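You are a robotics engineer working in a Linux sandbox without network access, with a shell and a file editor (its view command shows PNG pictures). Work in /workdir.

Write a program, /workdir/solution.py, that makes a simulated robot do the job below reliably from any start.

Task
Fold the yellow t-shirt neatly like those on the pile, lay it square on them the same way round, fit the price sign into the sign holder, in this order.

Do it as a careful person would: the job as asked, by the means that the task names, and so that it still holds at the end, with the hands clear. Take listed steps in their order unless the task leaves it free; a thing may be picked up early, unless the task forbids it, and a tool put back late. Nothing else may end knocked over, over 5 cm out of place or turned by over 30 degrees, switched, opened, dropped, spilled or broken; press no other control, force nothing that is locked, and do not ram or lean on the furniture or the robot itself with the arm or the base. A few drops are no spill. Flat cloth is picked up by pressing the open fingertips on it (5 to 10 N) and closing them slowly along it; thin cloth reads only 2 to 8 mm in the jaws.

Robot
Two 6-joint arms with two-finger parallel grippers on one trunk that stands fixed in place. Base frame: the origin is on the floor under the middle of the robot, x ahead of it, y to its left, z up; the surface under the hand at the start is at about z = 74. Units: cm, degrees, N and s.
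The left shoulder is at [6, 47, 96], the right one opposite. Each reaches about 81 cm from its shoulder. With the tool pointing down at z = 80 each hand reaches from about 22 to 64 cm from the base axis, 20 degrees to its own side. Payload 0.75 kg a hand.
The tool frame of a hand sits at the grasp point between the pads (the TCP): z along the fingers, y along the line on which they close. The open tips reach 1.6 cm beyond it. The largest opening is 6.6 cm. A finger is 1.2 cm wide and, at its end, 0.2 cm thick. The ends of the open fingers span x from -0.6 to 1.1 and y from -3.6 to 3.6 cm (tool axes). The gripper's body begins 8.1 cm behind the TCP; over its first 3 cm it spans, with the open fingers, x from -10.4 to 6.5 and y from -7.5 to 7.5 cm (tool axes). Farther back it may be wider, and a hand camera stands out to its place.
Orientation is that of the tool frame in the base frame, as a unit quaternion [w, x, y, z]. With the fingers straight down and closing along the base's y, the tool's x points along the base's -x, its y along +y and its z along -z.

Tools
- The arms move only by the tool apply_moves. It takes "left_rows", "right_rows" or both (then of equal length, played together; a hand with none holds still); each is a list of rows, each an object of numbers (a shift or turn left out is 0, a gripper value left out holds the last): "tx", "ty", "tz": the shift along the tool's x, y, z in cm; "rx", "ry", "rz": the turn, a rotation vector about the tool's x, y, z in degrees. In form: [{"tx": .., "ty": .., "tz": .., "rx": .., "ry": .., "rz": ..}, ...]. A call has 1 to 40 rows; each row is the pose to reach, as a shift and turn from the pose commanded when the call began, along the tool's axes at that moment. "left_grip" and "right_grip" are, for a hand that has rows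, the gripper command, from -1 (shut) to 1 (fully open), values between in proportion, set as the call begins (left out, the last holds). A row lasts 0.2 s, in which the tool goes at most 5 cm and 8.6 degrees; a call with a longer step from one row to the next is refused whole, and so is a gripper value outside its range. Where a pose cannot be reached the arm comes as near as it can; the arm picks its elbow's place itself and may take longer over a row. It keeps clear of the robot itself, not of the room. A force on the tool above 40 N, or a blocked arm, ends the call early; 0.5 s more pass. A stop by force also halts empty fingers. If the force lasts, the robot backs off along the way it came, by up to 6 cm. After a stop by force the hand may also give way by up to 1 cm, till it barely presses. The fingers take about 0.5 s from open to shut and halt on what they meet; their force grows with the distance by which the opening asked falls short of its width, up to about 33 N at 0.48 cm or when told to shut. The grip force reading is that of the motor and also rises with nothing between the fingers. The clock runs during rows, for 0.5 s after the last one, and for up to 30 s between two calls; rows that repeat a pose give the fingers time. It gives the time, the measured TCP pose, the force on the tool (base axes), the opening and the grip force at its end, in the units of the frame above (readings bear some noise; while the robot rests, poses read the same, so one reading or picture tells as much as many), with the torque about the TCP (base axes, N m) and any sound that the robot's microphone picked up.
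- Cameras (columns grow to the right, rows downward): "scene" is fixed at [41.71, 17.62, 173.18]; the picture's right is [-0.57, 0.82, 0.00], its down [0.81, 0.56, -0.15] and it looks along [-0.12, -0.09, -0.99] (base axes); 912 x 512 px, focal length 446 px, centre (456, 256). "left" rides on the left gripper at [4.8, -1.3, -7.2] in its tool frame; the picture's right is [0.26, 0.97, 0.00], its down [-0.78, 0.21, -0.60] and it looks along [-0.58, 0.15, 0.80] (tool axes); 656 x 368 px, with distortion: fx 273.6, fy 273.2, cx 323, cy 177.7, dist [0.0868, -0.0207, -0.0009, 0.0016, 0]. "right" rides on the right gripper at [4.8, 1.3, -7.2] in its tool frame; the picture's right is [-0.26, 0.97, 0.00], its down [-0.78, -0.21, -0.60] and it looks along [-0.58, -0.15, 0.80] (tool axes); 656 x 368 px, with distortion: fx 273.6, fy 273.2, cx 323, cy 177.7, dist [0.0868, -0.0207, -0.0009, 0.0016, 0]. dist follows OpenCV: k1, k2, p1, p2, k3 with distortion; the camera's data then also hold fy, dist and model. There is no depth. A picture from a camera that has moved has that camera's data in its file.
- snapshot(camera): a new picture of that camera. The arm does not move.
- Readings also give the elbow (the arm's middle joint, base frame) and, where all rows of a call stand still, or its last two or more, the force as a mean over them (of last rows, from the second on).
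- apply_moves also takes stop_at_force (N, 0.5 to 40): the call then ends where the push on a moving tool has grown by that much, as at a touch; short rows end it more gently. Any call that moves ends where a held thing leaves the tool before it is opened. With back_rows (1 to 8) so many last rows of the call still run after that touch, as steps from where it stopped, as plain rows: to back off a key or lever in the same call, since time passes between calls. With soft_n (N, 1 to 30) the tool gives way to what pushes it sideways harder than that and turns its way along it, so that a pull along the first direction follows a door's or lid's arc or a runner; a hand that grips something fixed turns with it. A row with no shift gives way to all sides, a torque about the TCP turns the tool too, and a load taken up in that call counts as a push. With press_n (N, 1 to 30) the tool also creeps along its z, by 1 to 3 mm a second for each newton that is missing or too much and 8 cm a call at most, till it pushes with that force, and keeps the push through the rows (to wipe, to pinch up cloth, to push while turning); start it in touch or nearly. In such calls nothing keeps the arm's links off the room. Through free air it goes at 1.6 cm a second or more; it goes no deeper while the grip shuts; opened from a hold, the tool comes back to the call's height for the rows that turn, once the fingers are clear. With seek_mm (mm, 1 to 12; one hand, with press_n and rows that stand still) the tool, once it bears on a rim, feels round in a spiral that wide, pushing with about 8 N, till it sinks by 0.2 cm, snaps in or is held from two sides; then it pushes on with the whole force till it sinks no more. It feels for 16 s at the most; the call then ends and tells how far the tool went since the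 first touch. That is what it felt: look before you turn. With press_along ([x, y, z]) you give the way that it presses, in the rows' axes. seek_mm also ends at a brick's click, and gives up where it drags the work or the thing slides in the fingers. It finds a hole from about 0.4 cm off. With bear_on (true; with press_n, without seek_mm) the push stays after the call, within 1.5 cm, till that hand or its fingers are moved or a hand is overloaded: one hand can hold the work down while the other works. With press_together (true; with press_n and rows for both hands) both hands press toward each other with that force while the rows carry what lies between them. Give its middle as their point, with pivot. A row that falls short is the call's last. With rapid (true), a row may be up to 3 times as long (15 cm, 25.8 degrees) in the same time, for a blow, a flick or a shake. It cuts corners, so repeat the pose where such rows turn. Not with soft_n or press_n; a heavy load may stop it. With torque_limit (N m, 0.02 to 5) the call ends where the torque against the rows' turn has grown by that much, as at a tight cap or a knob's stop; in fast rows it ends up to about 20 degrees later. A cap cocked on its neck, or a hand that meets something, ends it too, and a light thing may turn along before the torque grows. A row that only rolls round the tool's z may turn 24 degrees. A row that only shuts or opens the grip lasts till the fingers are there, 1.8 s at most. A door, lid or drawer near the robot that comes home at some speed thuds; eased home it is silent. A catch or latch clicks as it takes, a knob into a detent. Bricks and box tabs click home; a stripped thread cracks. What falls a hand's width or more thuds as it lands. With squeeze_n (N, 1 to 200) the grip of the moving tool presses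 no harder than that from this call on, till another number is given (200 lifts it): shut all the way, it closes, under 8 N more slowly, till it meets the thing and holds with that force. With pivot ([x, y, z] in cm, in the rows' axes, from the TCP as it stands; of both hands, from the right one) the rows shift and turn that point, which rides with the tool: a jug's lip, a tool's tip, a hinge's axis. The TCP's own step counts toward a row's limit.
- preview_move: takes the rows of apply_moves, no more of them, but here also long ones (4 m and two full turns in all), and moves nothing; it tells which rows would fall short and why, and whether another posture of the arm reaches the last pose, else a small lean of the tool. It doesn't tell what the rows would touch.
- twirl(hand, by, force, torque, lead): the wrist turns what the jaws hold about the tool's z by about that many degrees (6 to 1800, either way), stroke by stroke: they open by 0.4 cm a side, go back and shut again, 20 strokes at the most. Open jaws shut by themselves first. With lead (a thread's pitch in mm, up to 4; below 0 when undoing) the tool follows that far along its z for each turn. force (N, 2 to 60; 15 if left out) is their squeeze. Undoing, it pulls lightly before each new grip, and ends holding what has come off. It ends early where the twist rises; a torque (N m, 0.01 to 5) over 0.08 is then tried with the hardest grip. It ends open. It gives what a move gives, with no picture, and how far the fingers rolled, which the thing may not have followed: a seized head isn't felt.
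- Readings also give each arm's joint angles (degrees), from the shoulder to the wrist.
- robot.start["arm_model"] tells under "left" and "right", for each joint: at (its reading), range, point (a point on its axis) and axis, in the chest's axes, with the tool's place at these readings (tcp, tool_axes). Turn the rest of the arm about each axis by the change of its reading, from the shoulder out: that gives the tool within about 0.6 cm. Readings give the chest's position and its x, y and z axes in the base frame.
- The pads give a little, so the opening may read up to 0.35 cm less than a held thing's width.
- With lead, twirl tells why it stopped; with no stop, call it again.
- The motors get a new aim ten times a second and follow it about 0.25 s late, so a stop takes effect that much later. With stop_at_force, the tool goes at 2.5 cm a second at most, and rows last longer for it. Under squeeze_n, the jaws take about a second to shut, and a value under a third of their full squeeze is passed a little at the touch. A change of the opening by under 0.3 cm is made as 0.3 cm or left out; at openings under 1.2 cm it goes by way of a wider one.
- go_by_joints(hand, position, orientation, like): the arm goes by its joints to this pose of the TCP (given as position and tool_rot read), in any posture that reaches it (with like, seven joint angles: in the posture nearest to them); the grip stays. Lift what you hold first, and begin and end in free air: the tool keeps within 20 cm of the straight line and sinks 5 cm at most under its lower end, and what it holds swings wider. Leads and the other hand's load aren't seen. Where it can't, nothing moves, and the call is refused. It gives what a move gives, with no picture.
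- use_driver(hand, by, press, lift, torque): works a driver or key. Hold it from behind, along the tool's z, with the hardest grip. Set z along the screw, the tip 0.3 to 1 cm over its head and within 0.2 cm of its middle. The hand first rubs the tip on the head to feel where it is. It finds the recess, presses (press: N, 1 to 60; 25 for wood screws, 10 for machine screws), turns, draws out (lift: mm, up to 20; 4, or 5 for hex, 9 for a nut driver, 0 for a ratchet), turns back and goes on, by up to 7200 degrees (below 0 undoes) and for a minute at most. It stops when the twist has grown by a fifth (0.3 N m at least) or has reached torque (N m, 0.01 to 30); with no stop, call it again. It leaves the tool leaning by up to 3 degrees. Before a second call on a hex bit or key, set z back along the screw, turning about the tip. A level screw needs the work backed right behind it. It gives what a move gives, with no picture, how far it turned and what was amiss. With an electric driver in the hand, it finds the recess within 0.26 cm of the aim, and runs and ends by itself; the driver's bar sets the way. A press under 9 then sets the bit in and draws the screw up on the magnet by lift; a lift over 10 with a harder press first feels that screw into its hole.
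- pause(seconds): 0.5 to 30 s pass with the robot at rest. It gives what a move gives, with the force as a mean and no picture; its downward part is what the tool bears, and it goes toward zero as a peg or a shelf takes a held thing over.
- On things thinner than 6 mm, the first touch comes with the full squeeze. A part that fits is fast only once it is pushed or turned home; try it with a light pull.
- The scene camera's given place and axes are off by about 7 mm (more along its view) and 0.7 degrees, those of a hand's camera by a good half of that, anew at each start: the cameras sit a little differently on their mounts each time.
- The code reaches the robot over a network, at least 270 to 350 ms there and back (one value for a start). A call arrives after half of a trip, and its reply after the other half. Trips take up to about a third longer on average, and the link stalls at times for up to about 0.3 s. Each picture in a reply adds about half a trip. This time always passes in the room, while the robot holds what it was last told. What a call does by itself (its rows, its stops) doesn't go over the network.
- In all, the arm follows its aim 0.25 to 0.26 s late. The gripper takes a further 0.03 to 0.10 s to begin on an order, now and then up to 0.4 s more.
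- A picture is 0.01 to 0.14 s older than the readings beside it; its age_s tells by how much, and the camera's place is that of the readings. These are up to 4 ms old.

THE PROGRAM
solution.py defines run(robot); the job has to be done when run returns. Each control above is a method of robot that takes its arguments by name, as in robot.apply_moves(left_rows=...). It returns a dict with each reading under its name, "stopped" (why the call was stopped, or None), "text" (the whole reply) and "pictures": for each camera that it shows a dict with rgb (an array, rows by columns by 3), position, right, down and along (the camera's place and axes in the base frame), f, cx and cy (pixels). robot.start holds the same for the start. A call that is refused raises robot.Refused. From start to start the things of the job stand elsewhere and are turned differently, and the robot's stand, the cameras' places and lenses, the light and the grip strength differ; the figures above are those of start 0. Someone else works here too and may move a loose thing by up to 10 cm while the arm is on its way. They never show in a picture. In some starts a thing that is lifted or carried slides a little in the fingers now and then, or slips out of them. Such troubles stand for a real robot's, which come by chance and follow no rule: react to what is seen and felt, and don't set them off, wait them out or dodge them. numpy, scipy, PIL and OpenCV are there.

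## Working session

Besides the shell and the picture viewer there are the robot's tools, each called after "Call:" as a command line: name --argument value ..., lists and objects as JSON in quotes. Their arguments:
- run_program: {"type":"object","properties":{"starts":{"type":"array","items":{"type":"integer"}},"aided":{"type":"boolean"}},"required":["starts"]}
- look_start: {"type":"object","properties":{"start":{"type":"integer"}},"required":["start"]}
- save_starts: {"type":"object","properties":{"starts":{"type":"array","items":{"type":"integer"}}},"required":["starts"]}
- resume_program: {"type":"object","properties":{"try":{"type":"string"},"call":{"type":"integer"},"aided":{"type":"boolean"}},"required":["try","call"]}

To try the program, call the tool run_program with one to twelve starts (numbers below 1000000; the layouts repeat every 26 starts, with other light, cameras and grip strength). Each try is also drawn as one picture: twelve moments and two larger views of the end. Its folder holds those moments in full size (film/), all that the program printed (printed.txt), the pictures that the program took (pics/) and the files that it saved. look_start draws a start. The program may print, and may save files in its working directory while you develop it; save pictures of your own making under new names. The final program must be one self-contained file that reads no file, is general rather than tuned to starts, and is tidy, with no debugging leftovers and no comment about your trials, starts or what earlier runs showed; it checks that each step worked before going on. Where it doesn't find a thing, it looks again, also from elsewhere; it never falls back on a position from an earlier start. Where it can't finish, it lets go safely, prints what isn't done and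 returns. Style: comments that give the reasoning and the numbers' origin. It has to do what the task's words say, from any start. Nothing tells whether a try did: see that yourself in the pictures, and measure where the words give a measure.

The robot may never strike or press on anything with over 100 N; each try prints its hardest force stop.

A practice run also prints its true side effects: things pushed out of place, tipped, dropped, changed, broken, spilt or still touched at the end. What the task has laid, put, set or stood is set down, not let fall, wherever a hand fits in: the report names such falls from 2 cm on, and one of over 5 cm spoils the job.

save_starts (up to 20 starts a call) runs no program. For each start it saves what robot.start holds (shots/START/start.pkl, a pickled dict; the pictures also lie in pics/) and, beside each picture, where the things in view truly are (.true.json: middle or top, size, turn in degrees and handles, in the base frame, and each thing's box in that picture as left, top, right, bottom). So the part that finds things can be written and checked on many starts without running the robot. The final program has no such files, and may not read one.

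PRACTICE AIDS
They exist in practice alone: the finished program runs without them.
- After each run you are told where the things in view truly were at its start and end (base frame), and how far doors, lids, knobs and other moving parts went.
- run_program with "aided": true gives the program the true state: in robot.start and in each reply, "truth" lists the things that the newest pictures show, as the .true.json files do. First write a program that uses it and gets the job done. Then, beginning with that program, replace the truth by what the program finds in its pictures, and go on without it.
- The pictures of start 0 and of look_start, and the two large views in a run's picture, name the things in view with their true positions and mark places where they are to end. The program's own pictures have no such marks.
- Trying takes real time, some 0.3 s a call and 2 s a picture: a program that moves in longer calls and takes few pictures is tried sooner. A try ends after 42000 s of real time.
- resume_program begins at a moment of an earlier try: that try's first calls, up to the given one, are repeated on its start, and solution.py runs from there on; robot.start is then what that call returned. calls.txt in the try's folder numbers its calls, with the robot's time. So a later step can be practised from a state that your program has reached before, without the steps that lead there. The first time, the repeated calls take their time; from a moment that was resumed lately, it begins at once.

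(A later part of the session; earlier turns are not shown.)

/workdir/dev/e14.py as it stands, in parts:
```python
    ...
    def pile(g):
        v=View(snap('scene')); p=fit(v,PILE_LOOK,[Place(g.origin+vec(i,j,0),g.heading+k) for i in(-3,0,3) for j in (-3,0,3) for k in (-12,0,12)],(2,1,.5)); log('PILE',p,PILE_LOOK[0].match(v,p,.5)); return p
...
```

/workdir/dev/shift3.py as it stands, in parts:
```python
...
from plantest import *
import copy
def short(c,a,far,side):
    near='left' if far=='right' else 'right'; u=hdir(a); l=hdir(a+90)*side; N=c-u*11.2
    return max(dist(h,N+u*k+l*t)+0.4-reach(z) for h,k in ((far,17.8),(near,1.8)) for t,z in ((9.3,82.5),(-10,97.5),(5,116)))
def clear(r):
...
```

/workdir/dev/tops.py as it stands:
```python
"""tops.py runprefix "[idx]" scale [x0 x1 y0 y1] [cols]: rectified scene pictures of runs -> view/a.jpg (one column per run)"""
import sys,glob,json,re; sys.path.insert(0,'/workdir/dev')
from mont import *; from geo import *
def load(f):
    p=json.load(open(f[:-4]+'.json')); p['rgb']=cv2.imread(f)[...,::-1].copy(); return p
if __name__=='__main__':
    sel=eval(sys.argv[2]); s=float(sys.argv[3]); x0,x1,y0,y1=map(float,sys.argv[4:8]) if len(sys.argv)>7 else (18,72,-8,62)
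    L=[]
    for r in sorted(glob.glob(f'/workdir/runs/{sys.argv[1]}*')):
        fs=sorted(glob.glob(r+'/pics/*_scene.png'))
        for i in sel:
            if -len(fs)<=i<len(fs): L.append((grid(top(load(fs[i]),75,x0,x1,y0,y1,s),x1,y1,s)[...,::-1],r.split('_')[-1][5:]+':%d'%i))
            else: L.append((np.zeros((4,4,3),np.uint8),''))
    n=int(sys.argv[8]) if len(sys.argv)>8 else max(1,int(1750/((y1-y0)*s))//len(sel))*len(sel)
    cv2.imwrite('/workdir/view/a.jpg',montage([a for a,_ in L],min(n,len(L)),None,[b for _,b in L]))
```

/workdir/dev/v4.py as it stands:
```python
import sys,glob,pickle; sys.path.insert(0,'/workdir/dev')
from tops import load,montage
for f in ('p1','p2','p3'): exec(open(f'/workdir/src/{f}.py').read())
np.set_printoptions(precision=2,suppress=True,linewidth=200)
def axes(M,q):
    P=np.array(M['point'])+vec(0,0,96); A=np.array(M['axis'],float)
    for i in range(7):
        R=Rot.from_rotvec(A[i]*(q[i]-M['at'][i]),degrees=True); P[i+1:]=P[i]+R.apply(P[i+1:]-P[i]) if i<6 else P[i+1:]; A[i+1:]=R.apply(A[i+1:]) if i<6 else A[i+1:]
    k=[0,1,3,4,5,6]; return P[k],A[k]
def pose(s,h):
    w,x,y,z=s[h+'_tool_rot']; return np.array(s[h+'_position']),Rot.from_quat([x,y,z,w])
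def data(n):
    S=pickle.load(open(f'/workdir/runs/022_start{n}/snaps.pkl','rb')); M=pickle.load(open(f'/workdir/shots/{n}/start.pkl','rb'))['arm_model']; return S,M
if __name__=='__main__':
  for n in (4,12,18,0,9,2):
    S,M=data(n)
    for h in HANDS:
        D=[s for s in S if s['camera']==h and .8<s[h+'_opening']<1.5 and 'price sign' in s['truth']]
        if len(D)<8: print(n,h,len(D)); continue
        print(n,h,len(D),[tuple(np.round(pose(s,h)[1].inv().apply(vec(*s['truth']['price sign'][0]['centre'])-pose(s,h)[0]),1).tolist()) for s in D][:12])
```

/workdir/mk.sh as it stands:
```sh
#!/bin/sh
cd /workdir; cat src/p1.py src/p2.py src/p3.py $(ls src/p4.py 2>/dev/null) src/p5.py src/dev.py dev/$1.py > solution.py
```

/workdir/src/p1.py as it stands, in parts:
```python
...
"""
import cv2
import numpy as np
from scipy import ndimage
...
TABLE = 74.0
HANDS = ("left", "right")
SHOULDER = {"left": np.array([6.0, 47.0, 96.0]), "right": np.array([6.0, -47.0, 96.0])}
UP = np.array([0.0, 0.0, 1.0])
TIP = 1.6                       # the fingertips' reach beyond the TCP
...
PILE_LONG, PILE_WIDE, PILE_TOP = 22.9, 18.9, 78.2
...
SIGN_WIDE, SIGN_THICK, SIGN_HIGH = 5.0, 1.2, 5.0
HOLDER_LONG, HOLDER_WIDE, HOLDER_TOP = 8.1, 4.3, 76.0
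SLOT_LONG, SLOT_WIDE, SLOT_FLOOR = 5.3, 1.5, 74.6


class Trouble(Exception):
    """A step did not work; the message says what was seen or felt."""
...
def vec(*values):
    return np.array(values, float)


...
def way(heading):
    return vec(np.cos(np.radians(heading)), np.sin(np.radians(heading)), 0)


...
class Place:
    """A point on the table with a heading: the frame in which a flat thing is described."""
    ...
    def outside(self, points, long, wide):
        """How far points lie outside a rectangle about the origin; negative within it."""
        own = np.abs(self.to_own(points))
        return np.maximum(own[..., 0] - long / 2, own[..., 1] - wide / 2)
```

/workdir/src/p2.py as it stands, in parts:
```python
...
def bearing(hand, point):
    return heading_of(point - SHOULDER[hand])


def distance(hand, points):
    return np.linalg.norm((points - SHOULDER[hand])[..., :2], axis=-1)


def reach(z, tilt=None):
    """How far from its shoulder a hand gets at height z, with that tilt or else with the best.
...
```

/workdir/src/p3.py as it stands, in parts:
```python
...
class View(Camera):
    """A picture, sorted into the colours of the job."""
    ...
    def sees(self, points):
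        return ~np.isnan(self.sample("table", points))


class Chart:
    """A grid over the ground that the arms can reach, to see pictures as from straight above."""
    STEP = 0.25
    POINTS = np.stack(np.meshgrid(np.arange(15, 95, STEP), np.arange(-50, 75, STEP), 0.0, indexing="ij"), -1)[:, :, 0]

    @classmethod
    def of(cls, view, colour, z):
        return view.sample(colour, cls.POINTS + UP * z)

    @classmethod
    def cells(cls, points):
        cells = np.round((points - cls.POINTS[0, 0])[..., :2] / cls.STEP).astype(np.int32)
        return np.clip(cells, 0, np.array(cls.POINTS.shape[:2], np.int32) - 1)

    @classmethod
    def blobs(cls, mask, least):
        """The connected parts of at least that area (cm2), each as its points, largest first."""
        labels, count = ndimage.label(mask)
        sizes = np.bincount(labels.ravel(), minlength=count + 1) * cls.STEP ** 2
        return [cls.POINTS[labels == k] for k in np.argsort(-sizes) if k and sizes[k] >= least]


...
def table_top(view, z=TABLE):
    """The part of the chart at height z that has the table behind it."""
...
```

View /workdir/runs/016_start10/film.png

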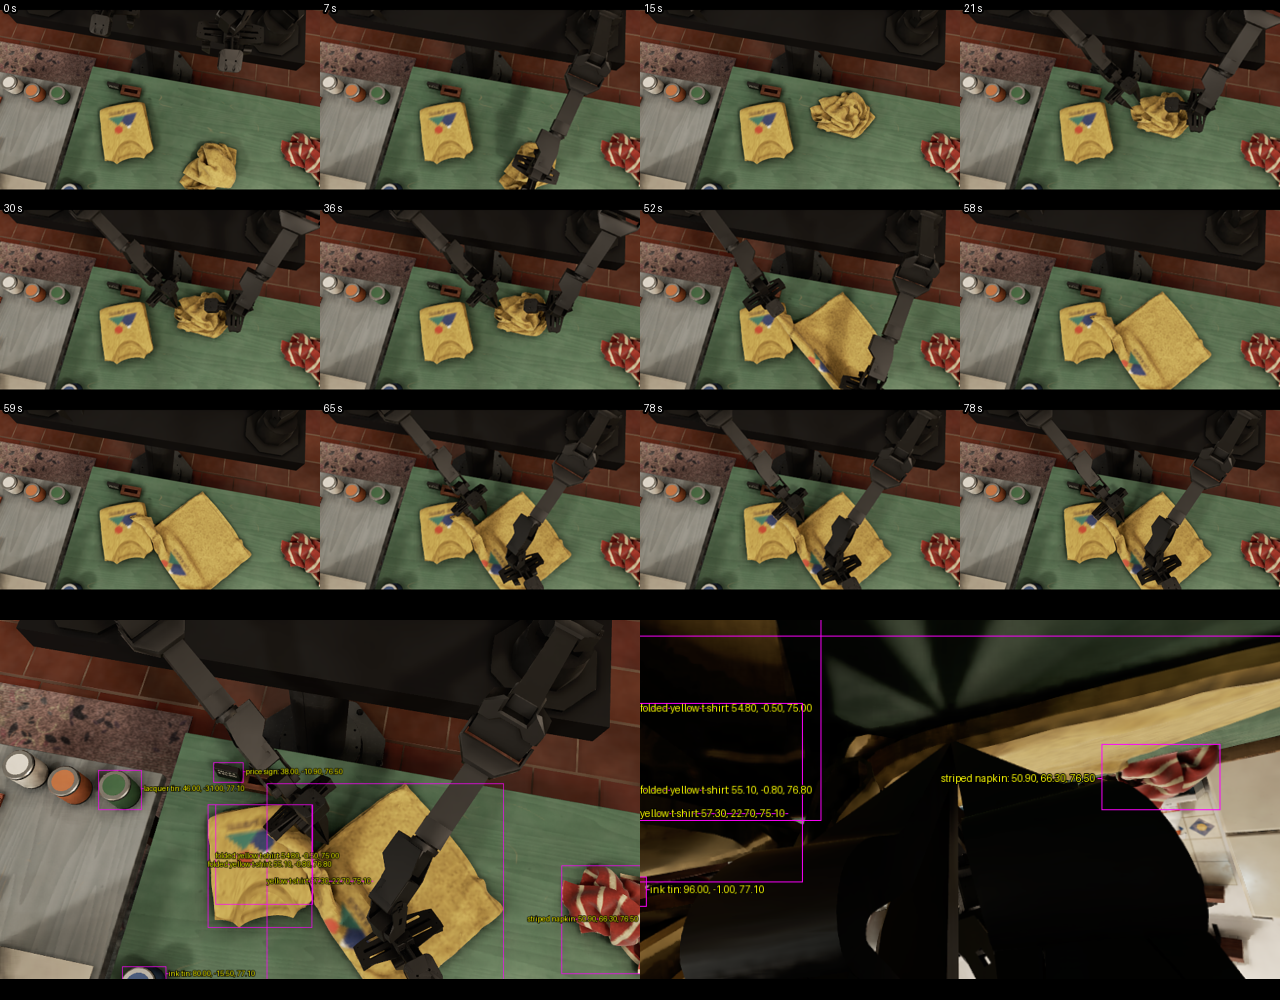

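```bash
cd /workdir; cat > src/p4.py <<'E'


# ---------------------------------------------------------------- planning

# The shirt is doubled across first. Both long folds then come from one move: it hangs from its
# right crease and is laid on the pile with a turn of direction at the left crease.
HALF = 21.8                     # from the hem to the cross fold, half the shirt's length
SEAM = 13.8                     # from the middle to the pinches at the side seams
SLEEVE = 22.3                   # from the middle to the pinches at the sleeves' ends
CREASE = 9.3                    # from the middle to the long folds, half the pile's width
NEAR_PINCH, FAR_PINCH = 2.5, 17.8   # from the cross fold to the pinches on the right crease
TRAIL = 27.0                    # the doubled shirt is laid over this way, so that it trails flat


def other(hand):
    return HANDS[1 - HANDS.index(hand)]


def offsets(heading, aheads, lefts):
    """Offsets in a thing's frame as an array that can be added to many origins at once."""
    return np.array([way(heading) * ahead + way(heading + 90) * left for ahead in aheads for left in lefts])[:, None]


class Room:
    """The table and what stands on it: tells where the shirt can be laid and pinched."""
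    GRID = np.stack(np.meshgrid(np.arange(20.0, 72), np.arange(-25.0, 52), 0.0, indexing="ij"), -1).reshape(-1, 3)

    def __init__(self, view, holder, sign, pile):
        self.holder, self.sign, self.pile = holder, sign, pile
        table = table_top(view)
        self.edge = Chart.POINTS[table][:, 0].min()
        self.unseen = ~view.sees(Chart.POINTS + UP * TABLE)
        self.off_table = ~table & ~self.unseen
        cloth = ndimage.binary_dilation(ndimage.binary_fill_holes(Chart.of(view, "cloth", TABLE) > 0.5), iterations=8)
        clutter = table & ~cloth & (Chart.of(view, "table", TABLE) < 0.3) & (self.to_pile(Chart.POINTS) > 2)
        clutter &= (self.to_holder(Chart.POINTS) > 3) & (self.to_sign(Chart.POINTS) > 4)
        clutter = ndimage.binary_opening(clutter, iterations=5)
        self.gaps = ndimage.distance_transform_edt(~clutter) * Chart.STEP if clutter.any() else np.full(table.shape, 99.0)

    def with_pile(self, pile):
        room = copy.copy(self)
        room.pile = pile
        return room

    def to_pile(self, points):
        return self.pile.outside(points, PILE_LONG, PILE_WIDE)

    def to_holder(self, points):
        return self.holder.outside(points, HOLDER_LONG, HOLDER_WIDE)

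    def to_sign(self, points):
        return np.linalg.norm((points - self.sign.origin)[..., :2], axis=-1) - SIGN_WIDE / 2

    def to_clutter(self, points):
        return Chart.read(self.gaps, points)

    def height(self, points, margin=0.0):
        """The top of whatever is at these points, or within the margin of them."""
        return np.select([self.to_clutter(points) <= margin, self.to_sign(points) < margin,
                          self.to_pile(points) < margin, self.to_holder(points) < margin],
                         [TABLE + 10, TABLE + SIGN_HIGH, PILE_TOP, HOLDER_TOP], TABLE)

    def pinch_room(self, hand, points):
        """The room to spare (cm) for a pinch at these points; below 0 there is none."""
        surface = np.where(self.to_pile(points) < 0, PILE_TOP, TABLE)
        out = distance(hand, points)
        back = (SHOULDER[hand] - points) * vec(1, 1, 0) / out[..., None]
        best = -9.0
        for tilt in (0, 20, 30, 40, 47):
            sin, cos = np.sin(np.radians(tilt)), np.cos(np.radians(tilt))
            z = surface + TIP * cos + 0.5 * sin
            spare = reach(z, tilt) + TIP * sin - out - 1.3
            for behind in (8.1, 11.1):            # the gripper's body, 6.5 cm deep, must clear things
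                under = points + back * ((behind + TIP) * sin + 6.5 * cos)
                spare = np.where(z + behind * cos - 6.5 * sin < self.height(under, 2.5) + 1, -9, spare)
            best = np.maximum(best, spare)
        return np.minimum.reduce([best, np.abs(self.to_pile(points)) - 3.5, self.to_holder(points) - 4.5,
                                  self.to_sign(points) - 8, self.to_clutter(points) - 6,
                                  points[..., 0] - self.edge - 3, out - 24])

    def heap_place(self):
        """Where the heap's right sleeve should lie, with the heap to the left of it."""
        body = self.GRID + offsets(0, (-7, 7), (7, 14, 21))
        spare = np.minimum.reduce([self.pinch_room("right", self.GRID), self.to_pile(self.GRID) - 3.5,
                                   self.to_pile(body).min(0), self.to_holder(body).min(0), body[..., 0].min(0) - self.edge])
        cost = np.linalg.norm(self.GRID - vec(self.edge + 12, 14, 0), axis=1) - 5 * np.minimum(spare, 3)
        return self.GRID[(cost + 30 * Chart.read(self.unseen, body).mean(0)).argmin()]

    def flat_place(self):
        """The cost of the best place for the spread shirt, and that place: the middle of its hem."""
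        right_room = np.minimum(self.pinch_room("right", self.GRID), self.to_pile(self.GRID) - 3.5)
        seams, right_room, options = self.GRID[right_room > -2], right_room[right_room > -2], []
        for heading in range(-75, 21, 5):
            u, v = way(heading), way(heading + 90)
            hem = seams + v * SEAM - u * HALF
            body = hem + offsets(heading, (0, 7, 14, 22), (-16, -8, 0, 8, 16))
            overhang = self.edge - body[..., 0].min(0)
            spare = np.minimum.reduce([
                right_room, self.pinch_room("left", seams + 2 * SEAM * v), self.to_pile(body).min(0) - 1,
                self.to_holder(body).min(0) - 1, 8 - overhang,
                self.to_clutter(hem + offsets(heading, (0, 16, 32), (-20, 0, 20))).min(0) - 2,
                self.to_sign(hem + offsets(heading, (22, 31), (-SLEEVE, -10, 0))).min(0) - 8,
                reach(108) - 1 - distance("right", hem - 3 * u - SLEEVE * v),
                reach(82) - distance("left", hem + 30 * u + SLEEVE * v)])
            cost = (-3 * np.minimum(spare, 2.5) - 10 * np.minimum(spare, 0) + 0.5 * np.maximum(overhang, 0)
                    + 6 * Chart.read(self.unseen, body).mean(0) + abs(heading) / 30)
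            options.append((cost.min(), heading, Place(hem[cost.argmin()], heading)))
        return min(options)[::2]

    def doubled_place(self, far):
        """Likewise for the doubled shirt, the middle of its fold, if that hand takes the shoulder."""
        near_room = self.pinch_room(other(far), self.GRID)
        nears, near_room, options = self.GRID[near_room > 0], near_room[near_room > 0], []
        for heading in range(-85, 46, 5):
            u, v = way(heading), way(heading + 90)
            fold = nears + v * CREASE - u * NEAR_PINCH
            shoulder = fold - v * CREASE + u * FAR_PINCH
            body = fold + np.vstack([offsets(heading, (0, 22), (-15, -8, 0, 8, 15)),
                                     offsets(heading, (7, 14), (-22, -15, -8, 0, 8, 15, 22))])
            swept = np.vstack([body, fold + offsets(heading, (TRAIL + 2,), (-20, -10, 0, 10, 20))])
            spares = [near_room, self.pinch_room(far, shoulder), self.to_sign(swept).min(0) - 4,
                      self.to_clutter(swept).min(0) - 2]
            for hand, side in zip(HANDS, (1, -1)):
                seam = fold + v * SEAM * side + u
                spares += [reach(self.height(seam, 3) + 5) - distance(hand, seam), distance(hand, seam) - 20,
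                           reach(98) - distance(hand, seam + u * TRAIL), seam[:, 0] - self.edge + 1,
                           self.to_sign(seam) - 10]
            spare = np.minimum.reduce(spares)
            cost = (-3 * np.minimum(spare, 2) - 10 * np.minimum(spare, 0) + 8 * (self.to_pile(body) < 0).mean(0)
                    + 2 * (self.to_holder(body).min(0) < 2) + 12 * (body[..., 0] < self.edge).mean(0)
                    + 6 * Chart.read(self.unseen, body).mean(0) + abs(heading - self.pile.heading) / 40
                    + 1.5 * (self.to_pile(shoulder) < 0) + 3 * (self.to_pile(nears) < 0))
            options.append((cost.min(), heading, Place(fold[cost.argmin()], heading)))
        return min(options)[::2]

    @staticmethod
    def lay_room(origins, heading, far):
        """The reach to spare for laying the shirt on a pile there, that hand at the collar's end."""
        spares = []
        for hand, along in ((far, FAR_PINCH), (other(far), NEAR_PINCH)):
            for left, longest in ((-CREASE, reach(83, 55)), (11, reach(97.5)), (-5, reach(116))):
                point = origins + way(heading) * (along - PILE_LONG / 2) + way(heading + 90) * left
                spares.append(longest - 0.5 - distance(hand, point))
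        return np.minimum.reduce(spares)

    def can_drag(self, goals, heading):
        """Whether the pile gets to these origins, and that heading, without meeting anything."""
        corners = lambda origins, angle: origins + offsets(angle, np.linspace(-11.5, 11.5, 9), np.linspace(-9.5, 9.5, 8))
        gaps = lambda points: np.minimum.reduce([self.to_holder(points), self.to_sign(points) - 1, self.to_clutter(points)]).min(0)
        least = min(1.2, gaps(corners(self.pile.origin, self.pile.heading))[0])
        free = ~Chart.read(self.off_table, goals + offsets(heading, (-9, 9), (-7, 7))).any(0)
        for share in (0.33, 0.67, 1):
            free &= gaps(corners(self.pile.origin + (goals - self.pile.origin) * share,
                                 self.pile.heading + (heading - self.pile.heading) * share)) >= least
        return free

    def plan(self):
        """The hand for the collar's end, and where the pile has to stand for both hands to reach."""
        shifts = np.stack(np.meshgrid(np.arange(-16.0, 4), np.arange(-14.0, 19), 0.0), -1).reshape(-1, 3)
        goals, options = self.pile.origin + shifts, []
        for far in HANDS:
            for turn in (0, -12, 12, -24, 24):
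                heading = self.pile.heading + turn
                effort = np.linalg.norm(shifts, axis=1) * 0.3 + abs(turn) / 12
                effort += 1.0 * (effort > 0) + 2.0 * ((np.linalg.norm(shifts, axis=1) > MAY_STAY[0]) | (abs(turn) > MAY_STAY[1]))
                # A dragged pile ends about 1 cm off its goal.
                good = (self.lay_room(goals, heading, far) > (effort > 0) * 1.0) & self.can_drag(goals, heading)
                if good.any():
                    best = np.where(good, effort, np.inf).argmin()
                    room = self.with_pile(Place(goals[best], heading))
                    # An arm that comes along the crease is in the other hand's way.
                    crossing = abs(bearing(far, room.pile(6, -CREASE)) - heading)
                    cost = effort[best] + max(30 - crossing, 0) / 6 + room.flat_place()[0] + room.doubled_place(far)[0]
                    options.append((cost, len(options), far, room.pile))
        if not options:
            raise Trouble("there is no place where both hands reach the pile")
        return min(options)[2:]
E
python3 - <<'E'
s=open('src/p1.py').read()
s=s.replace('import cv2\n','import copy\n\nimport cv2\n').replace('''SLOT_LONG, SLOT_WIDE, SLOT_FLOOR = 5.3, 1.5, 74.6
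''','''SLOT_LONG, SLOT_WIDE, SLOT_FLOOR = 5.3, 1.5, 74.6
MAY_STAY = (3.0, 15.0)          # a pile moved and turned by less is safely within 5 cm and 30 degrees
''')
open('src/p1.py','w').write(s)
s=open('src/p3.py').read()
s=s.replace('''    @classmethod
    def blobs(''','''    @classmethod
    def read(cls, chart, points):
        return chart[tuple(np.moveaxis(cls.cells(points), -1, 0))]

    @classmethod
    def blobs(''')
open('src/p3.py','w').write(s)
E
cd dev; cat > pt2.py <<'E'
from v4 import *; exec(open('/workdir/src/p4.py').read()); from plantest import room as old; import time
Place.__repr__=lambda s:'(%3.0f %3.0f h%3.0f)'%(s.origin[0],s.origin[1],s.heading)
def room(n):
    o=old(n%26); r=Room.__new__(Room); r.holder=Place(o.holder,90); r.sign=Place(o.sign,100); r.pile=Place(o.pile,o.pu); hx,hy=o.holder[:2]
    P=Chart.POINTS; r.edge=hx-8.3; v=View(load(f'/workdir/shots/{n}/pics/000_scene.png')); r.unseen=~v.sees(P+UP*TABLE); r.off_table=(P[...,0]<r.edge)|(P[...,1]<hy-18)
    r.gaps=np.minimum(Place(vec(hx+13,hy+70,0),0).outside(P,20,20),np.hypot(P[...,0]-hx-41.5,P[...,1]-hy+11.5)-3).clip(0); return r
if __name__=='__main__':
  for n in eval(sys.argv[1]):
    t=time.time(); r=room(n)
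    try: far,g=r.plan()
    except Trouble: print(n,'NONE'); continue
    q=r.with_pile(g); f=q.flat_place(); d=q.doubled_place(far)
    print('%2d %s %-5s shift %3.0f %3.0f %3.0f | F %5.1f %s | D %5.1f %s | T %s a%2.0f %.0fs'%(n,r.pile,far,*(g.origin-r.pile.origin)[:2],g.heading-r.pile.heading,*f,*d,q.heap_place()[:2],abs(bearing(far,g(6,-9.3))-g.heading),time.time()-t),flush=True)
E
(timeout 550 python3 pt2.py "range(13)" > /tmp/a1 2>&1 &  timeout 550 python3 pt2.py "range(13,26)" > /tmp/a2 2>&1; wait); cat /tmp/a1 /tmp/a2
```

```text
 0 ( 50   4 h  4) left  shift   0   0  12 | F  -0.2 ( 30  40 h-40) | D  -2.3 ( 28  27 h  0) | T [35. 15.] a60 3s
 1 ( 57  -2 h 14) right shift   0   0   0 | F  -3.7 ( 39  39 h-50) | D  -2.8 ( 42  30 h-55) | T [41. 13.] a18 2s
 2 ( 56 -20 h  2) right shift  -4   6 -24 | F  -5.1 ( 28  17 h  0) | D  -5.8 ( 33  18 h-15) | T [37. 14.] a47 3s
 3 ( 55 -16 h 18) right shift  -1   8 -24 | F  -4.8 ( 26  22 h  0) | D  -5.2 ( 40  28 h-40) | T [41. 13.] a34 2s
 4 ( 66  12 h  4) left  shift -10  -2   0 | F   3.7 ( 36  42 h-50) | D  -0.4 ( 35  27 h-15) | T [39. 16.] a43 1s
 5 ( 58   4 h  1) left  shift  -3   2 -12 | F   0.6 ( 37  40 h-55) | D  -1.1 ( 35  23 h-10) | T [39. 14.] a33 1s
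 6 ( 58   2 h  0) right shift  -1  -7 -24 | F  -3.6 ( 34  34 h-35) | D  -3.3 ( 42  30 h-55) | T [41. 13.] a55 2s
 7 ( 60 -13 h-18) right shift  -1   1 -12 | F  -6.0 ( 27  21 h  0) | D  -6.0 ( 38  23 h-30) | T [41. 13.] a54 2s
 8 ( 50 -16 h 16) right shift  -1   5 -24 | F  -7.3 ( 26  21 h -5) | D  -5.7 ( 32  21 h-20) | T [37. 14.] a36 3s
 9 ( 60  -8 h  8) right shift  -1   0 -24 | F  -4.9 ( 39  33 h-45) | D  -4.3 ( 43  28 h-55) | T [41. 13.] a43 2s
10 ( 56  -2 h 22) right shift   0   0 -12 | F  -2.1 ( 43  39 h-55) | D  -1.7 ( 41  32 h-50) | T [41. 13.] a23 2s
11 ( 58  -4 h  2) right shift   0   0   0 | F  -4.1 ( 41  37 h-55) | D  -3.1 ( 42  30 h-55) | T [41. 13.] a28 2s
12 ( 62  -4 h 19) right shift  -6   0 -12 | F  -6.5 ( 23  25 h  0) | D  -5.5 ( 28  19 h  0) | T [37. 14.] a24 3s
13 ( 59   3 h-26) right shift  -2  -8 -12 | F  -4.4 ( 41  36 h-55) | D  -5.1 ( 43  29 h-55) | T [41. 13.] a70 1s
14 ( 59  -3 h -9) right shift  -2  -3 -12 | F  -4.9 ( 41  36 h-50) | D  -4.0 ( 43  29 h-60) | T [41. 13.] a51 2s
15 ( 68   7 h-20) left  shift -13   0  12 | F   2.1 ( 37  40 h-55) | D  -1.1 ( 35  22 h-10) | T [39. 14.] a35 1s
16 ( 56  -3 h -1) right shift   0   0   0 | F  -4.0 ( 23  26 h  0) | D  -3.4 ( 37  32 h-50) | T [37. 13.] a33 3s
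17 NONE
18 NONE
19 ( 57 -16 h  7) right shift  -1   6 -24 | F  -4.9 ( 28  22 h  0) | D  -5.4 ( 40  28 h-40) | T [41. 13.] a43 2s
20 ( 65  -2 h 17) right shift  -7  -4 -24 | F  -5.6 ( 23  25 h  0) | D  -5.0 ( 29  21 h -5) | T [37. 14.] a35 3s
21 ( 57  -2 h-12) right shift   0  -3 -24 | F  -3.9 ( 35  33 h-35) | D  -5.0 ( 43  29 h-55) | T [41. 13.] a68 2s
22 ( 61  -5 h -7) right shift  -2  -2 -12 | F  -5.0 ( 40  34 h-45) | D  -4.6 ( 43  27 h-55) | T [41. 13.] a47 2s
23 ( 66 -11 h  4) left  shift -12  17  24 | F   8.6 ( 41  39 h-60) | D  -0.1 ( 40  25 h-15) | T [43. 15.] a67 1s
24 ( 56   6 h  2) left  shift  -1   0 -12 | F  -3.9 ( 35  39 h-55) | D  -3.0 ( 37  23 h-15) | T [36. 14.] a34 1s
25 ( 63  -2 h 25) left  shift  -6  10  24 | F   3.5 ( 41  40 h-50) | D   0.8 ( 41  24 h-15) | T [43. 14.] a82 1s
```

```bash
cd /workdir; ls; ls src dev runs; cat mk.sh; wc -l src/*
```

```text
dev
mk.sh
pics
runs
shots
solution.py
src
start0
view
dev:
chain.py
clr.py
colors.py
cover.py
e1.py
e10.py
e11.py
e12.py
e13.py
e14.py
e15.py
e16.py
e2.py
e3.py
e4.py
e5.py
e6.py
e7.py
e8.py
e9.py
fitclear.py
geo.py
heaps.py
lay.py
lib0.py
lib1.py
lib2.py
mock.py
mont.py
plan.py
plantest.py
pt2.py
reach.py
rows.py
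shift.py
shift2.py
shift3.py
show.py
tops.py
v1.py
v10.py
v11.py
v12.py
v13.py
v14.py
v15.py
v16.py
v2.py
v3.py
v4.py
v5.py
v6.py
v7.py
v8.py
v9.py

runs:
002_start1
004_start19
005_start19
005_start2
005_start8
006_start11
006_start15
006_start19
006_start2
006_start22
006_start8
007_start11
007_start19
007_start2
007_start22
007_start8
008_start19
008_start2
008_start22
008_start8
009_start19
010_start19
011_start1
011_start11
011_start16
011_start19
011_start2
011_start22
011_start6
011_start8
012_start1
012_start11
012_start16
012_start19
012_start2
012_start22
012_start6
012_start8
013_start0
013_start10
013_start11
013_start19
013_start2
013_start22
013_start5
013_start6
014_start0
014_start11
014_start19
014_start2
014_start22
014_start5
014_start6
014_start8
015_start15
016_start10
016_start11
016_start16
016_start22
016_start24
016_start7
017_start2
018_start2
020_start17
020_start18
020_start2
020_start4
021_start12
021_start17
021_start18
021_start2
021_start23
021_start4
022_start0
022_start12
022_start18
022_start2
022_start4
022_start9
023_start19
023_start20
023_start23
023_start3
023_start4
023_start41

src:
dev.py
p1.py
p2.py
p3.py
p4.py
p5.py
#!/bin/sh
cd /workdir; cat src/p1.py src/p2.py src/p3.py $(ls src/p4.py 2>/dev/null) src/p5.py src/dev.py dev/$1.py > solution.py
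   38 src/dev.py
   89 src/p1.py
  250 src/p2.py
  322 src/p3.py
  177 src/p4.py
  149 src/p5.py
 1025 total
```

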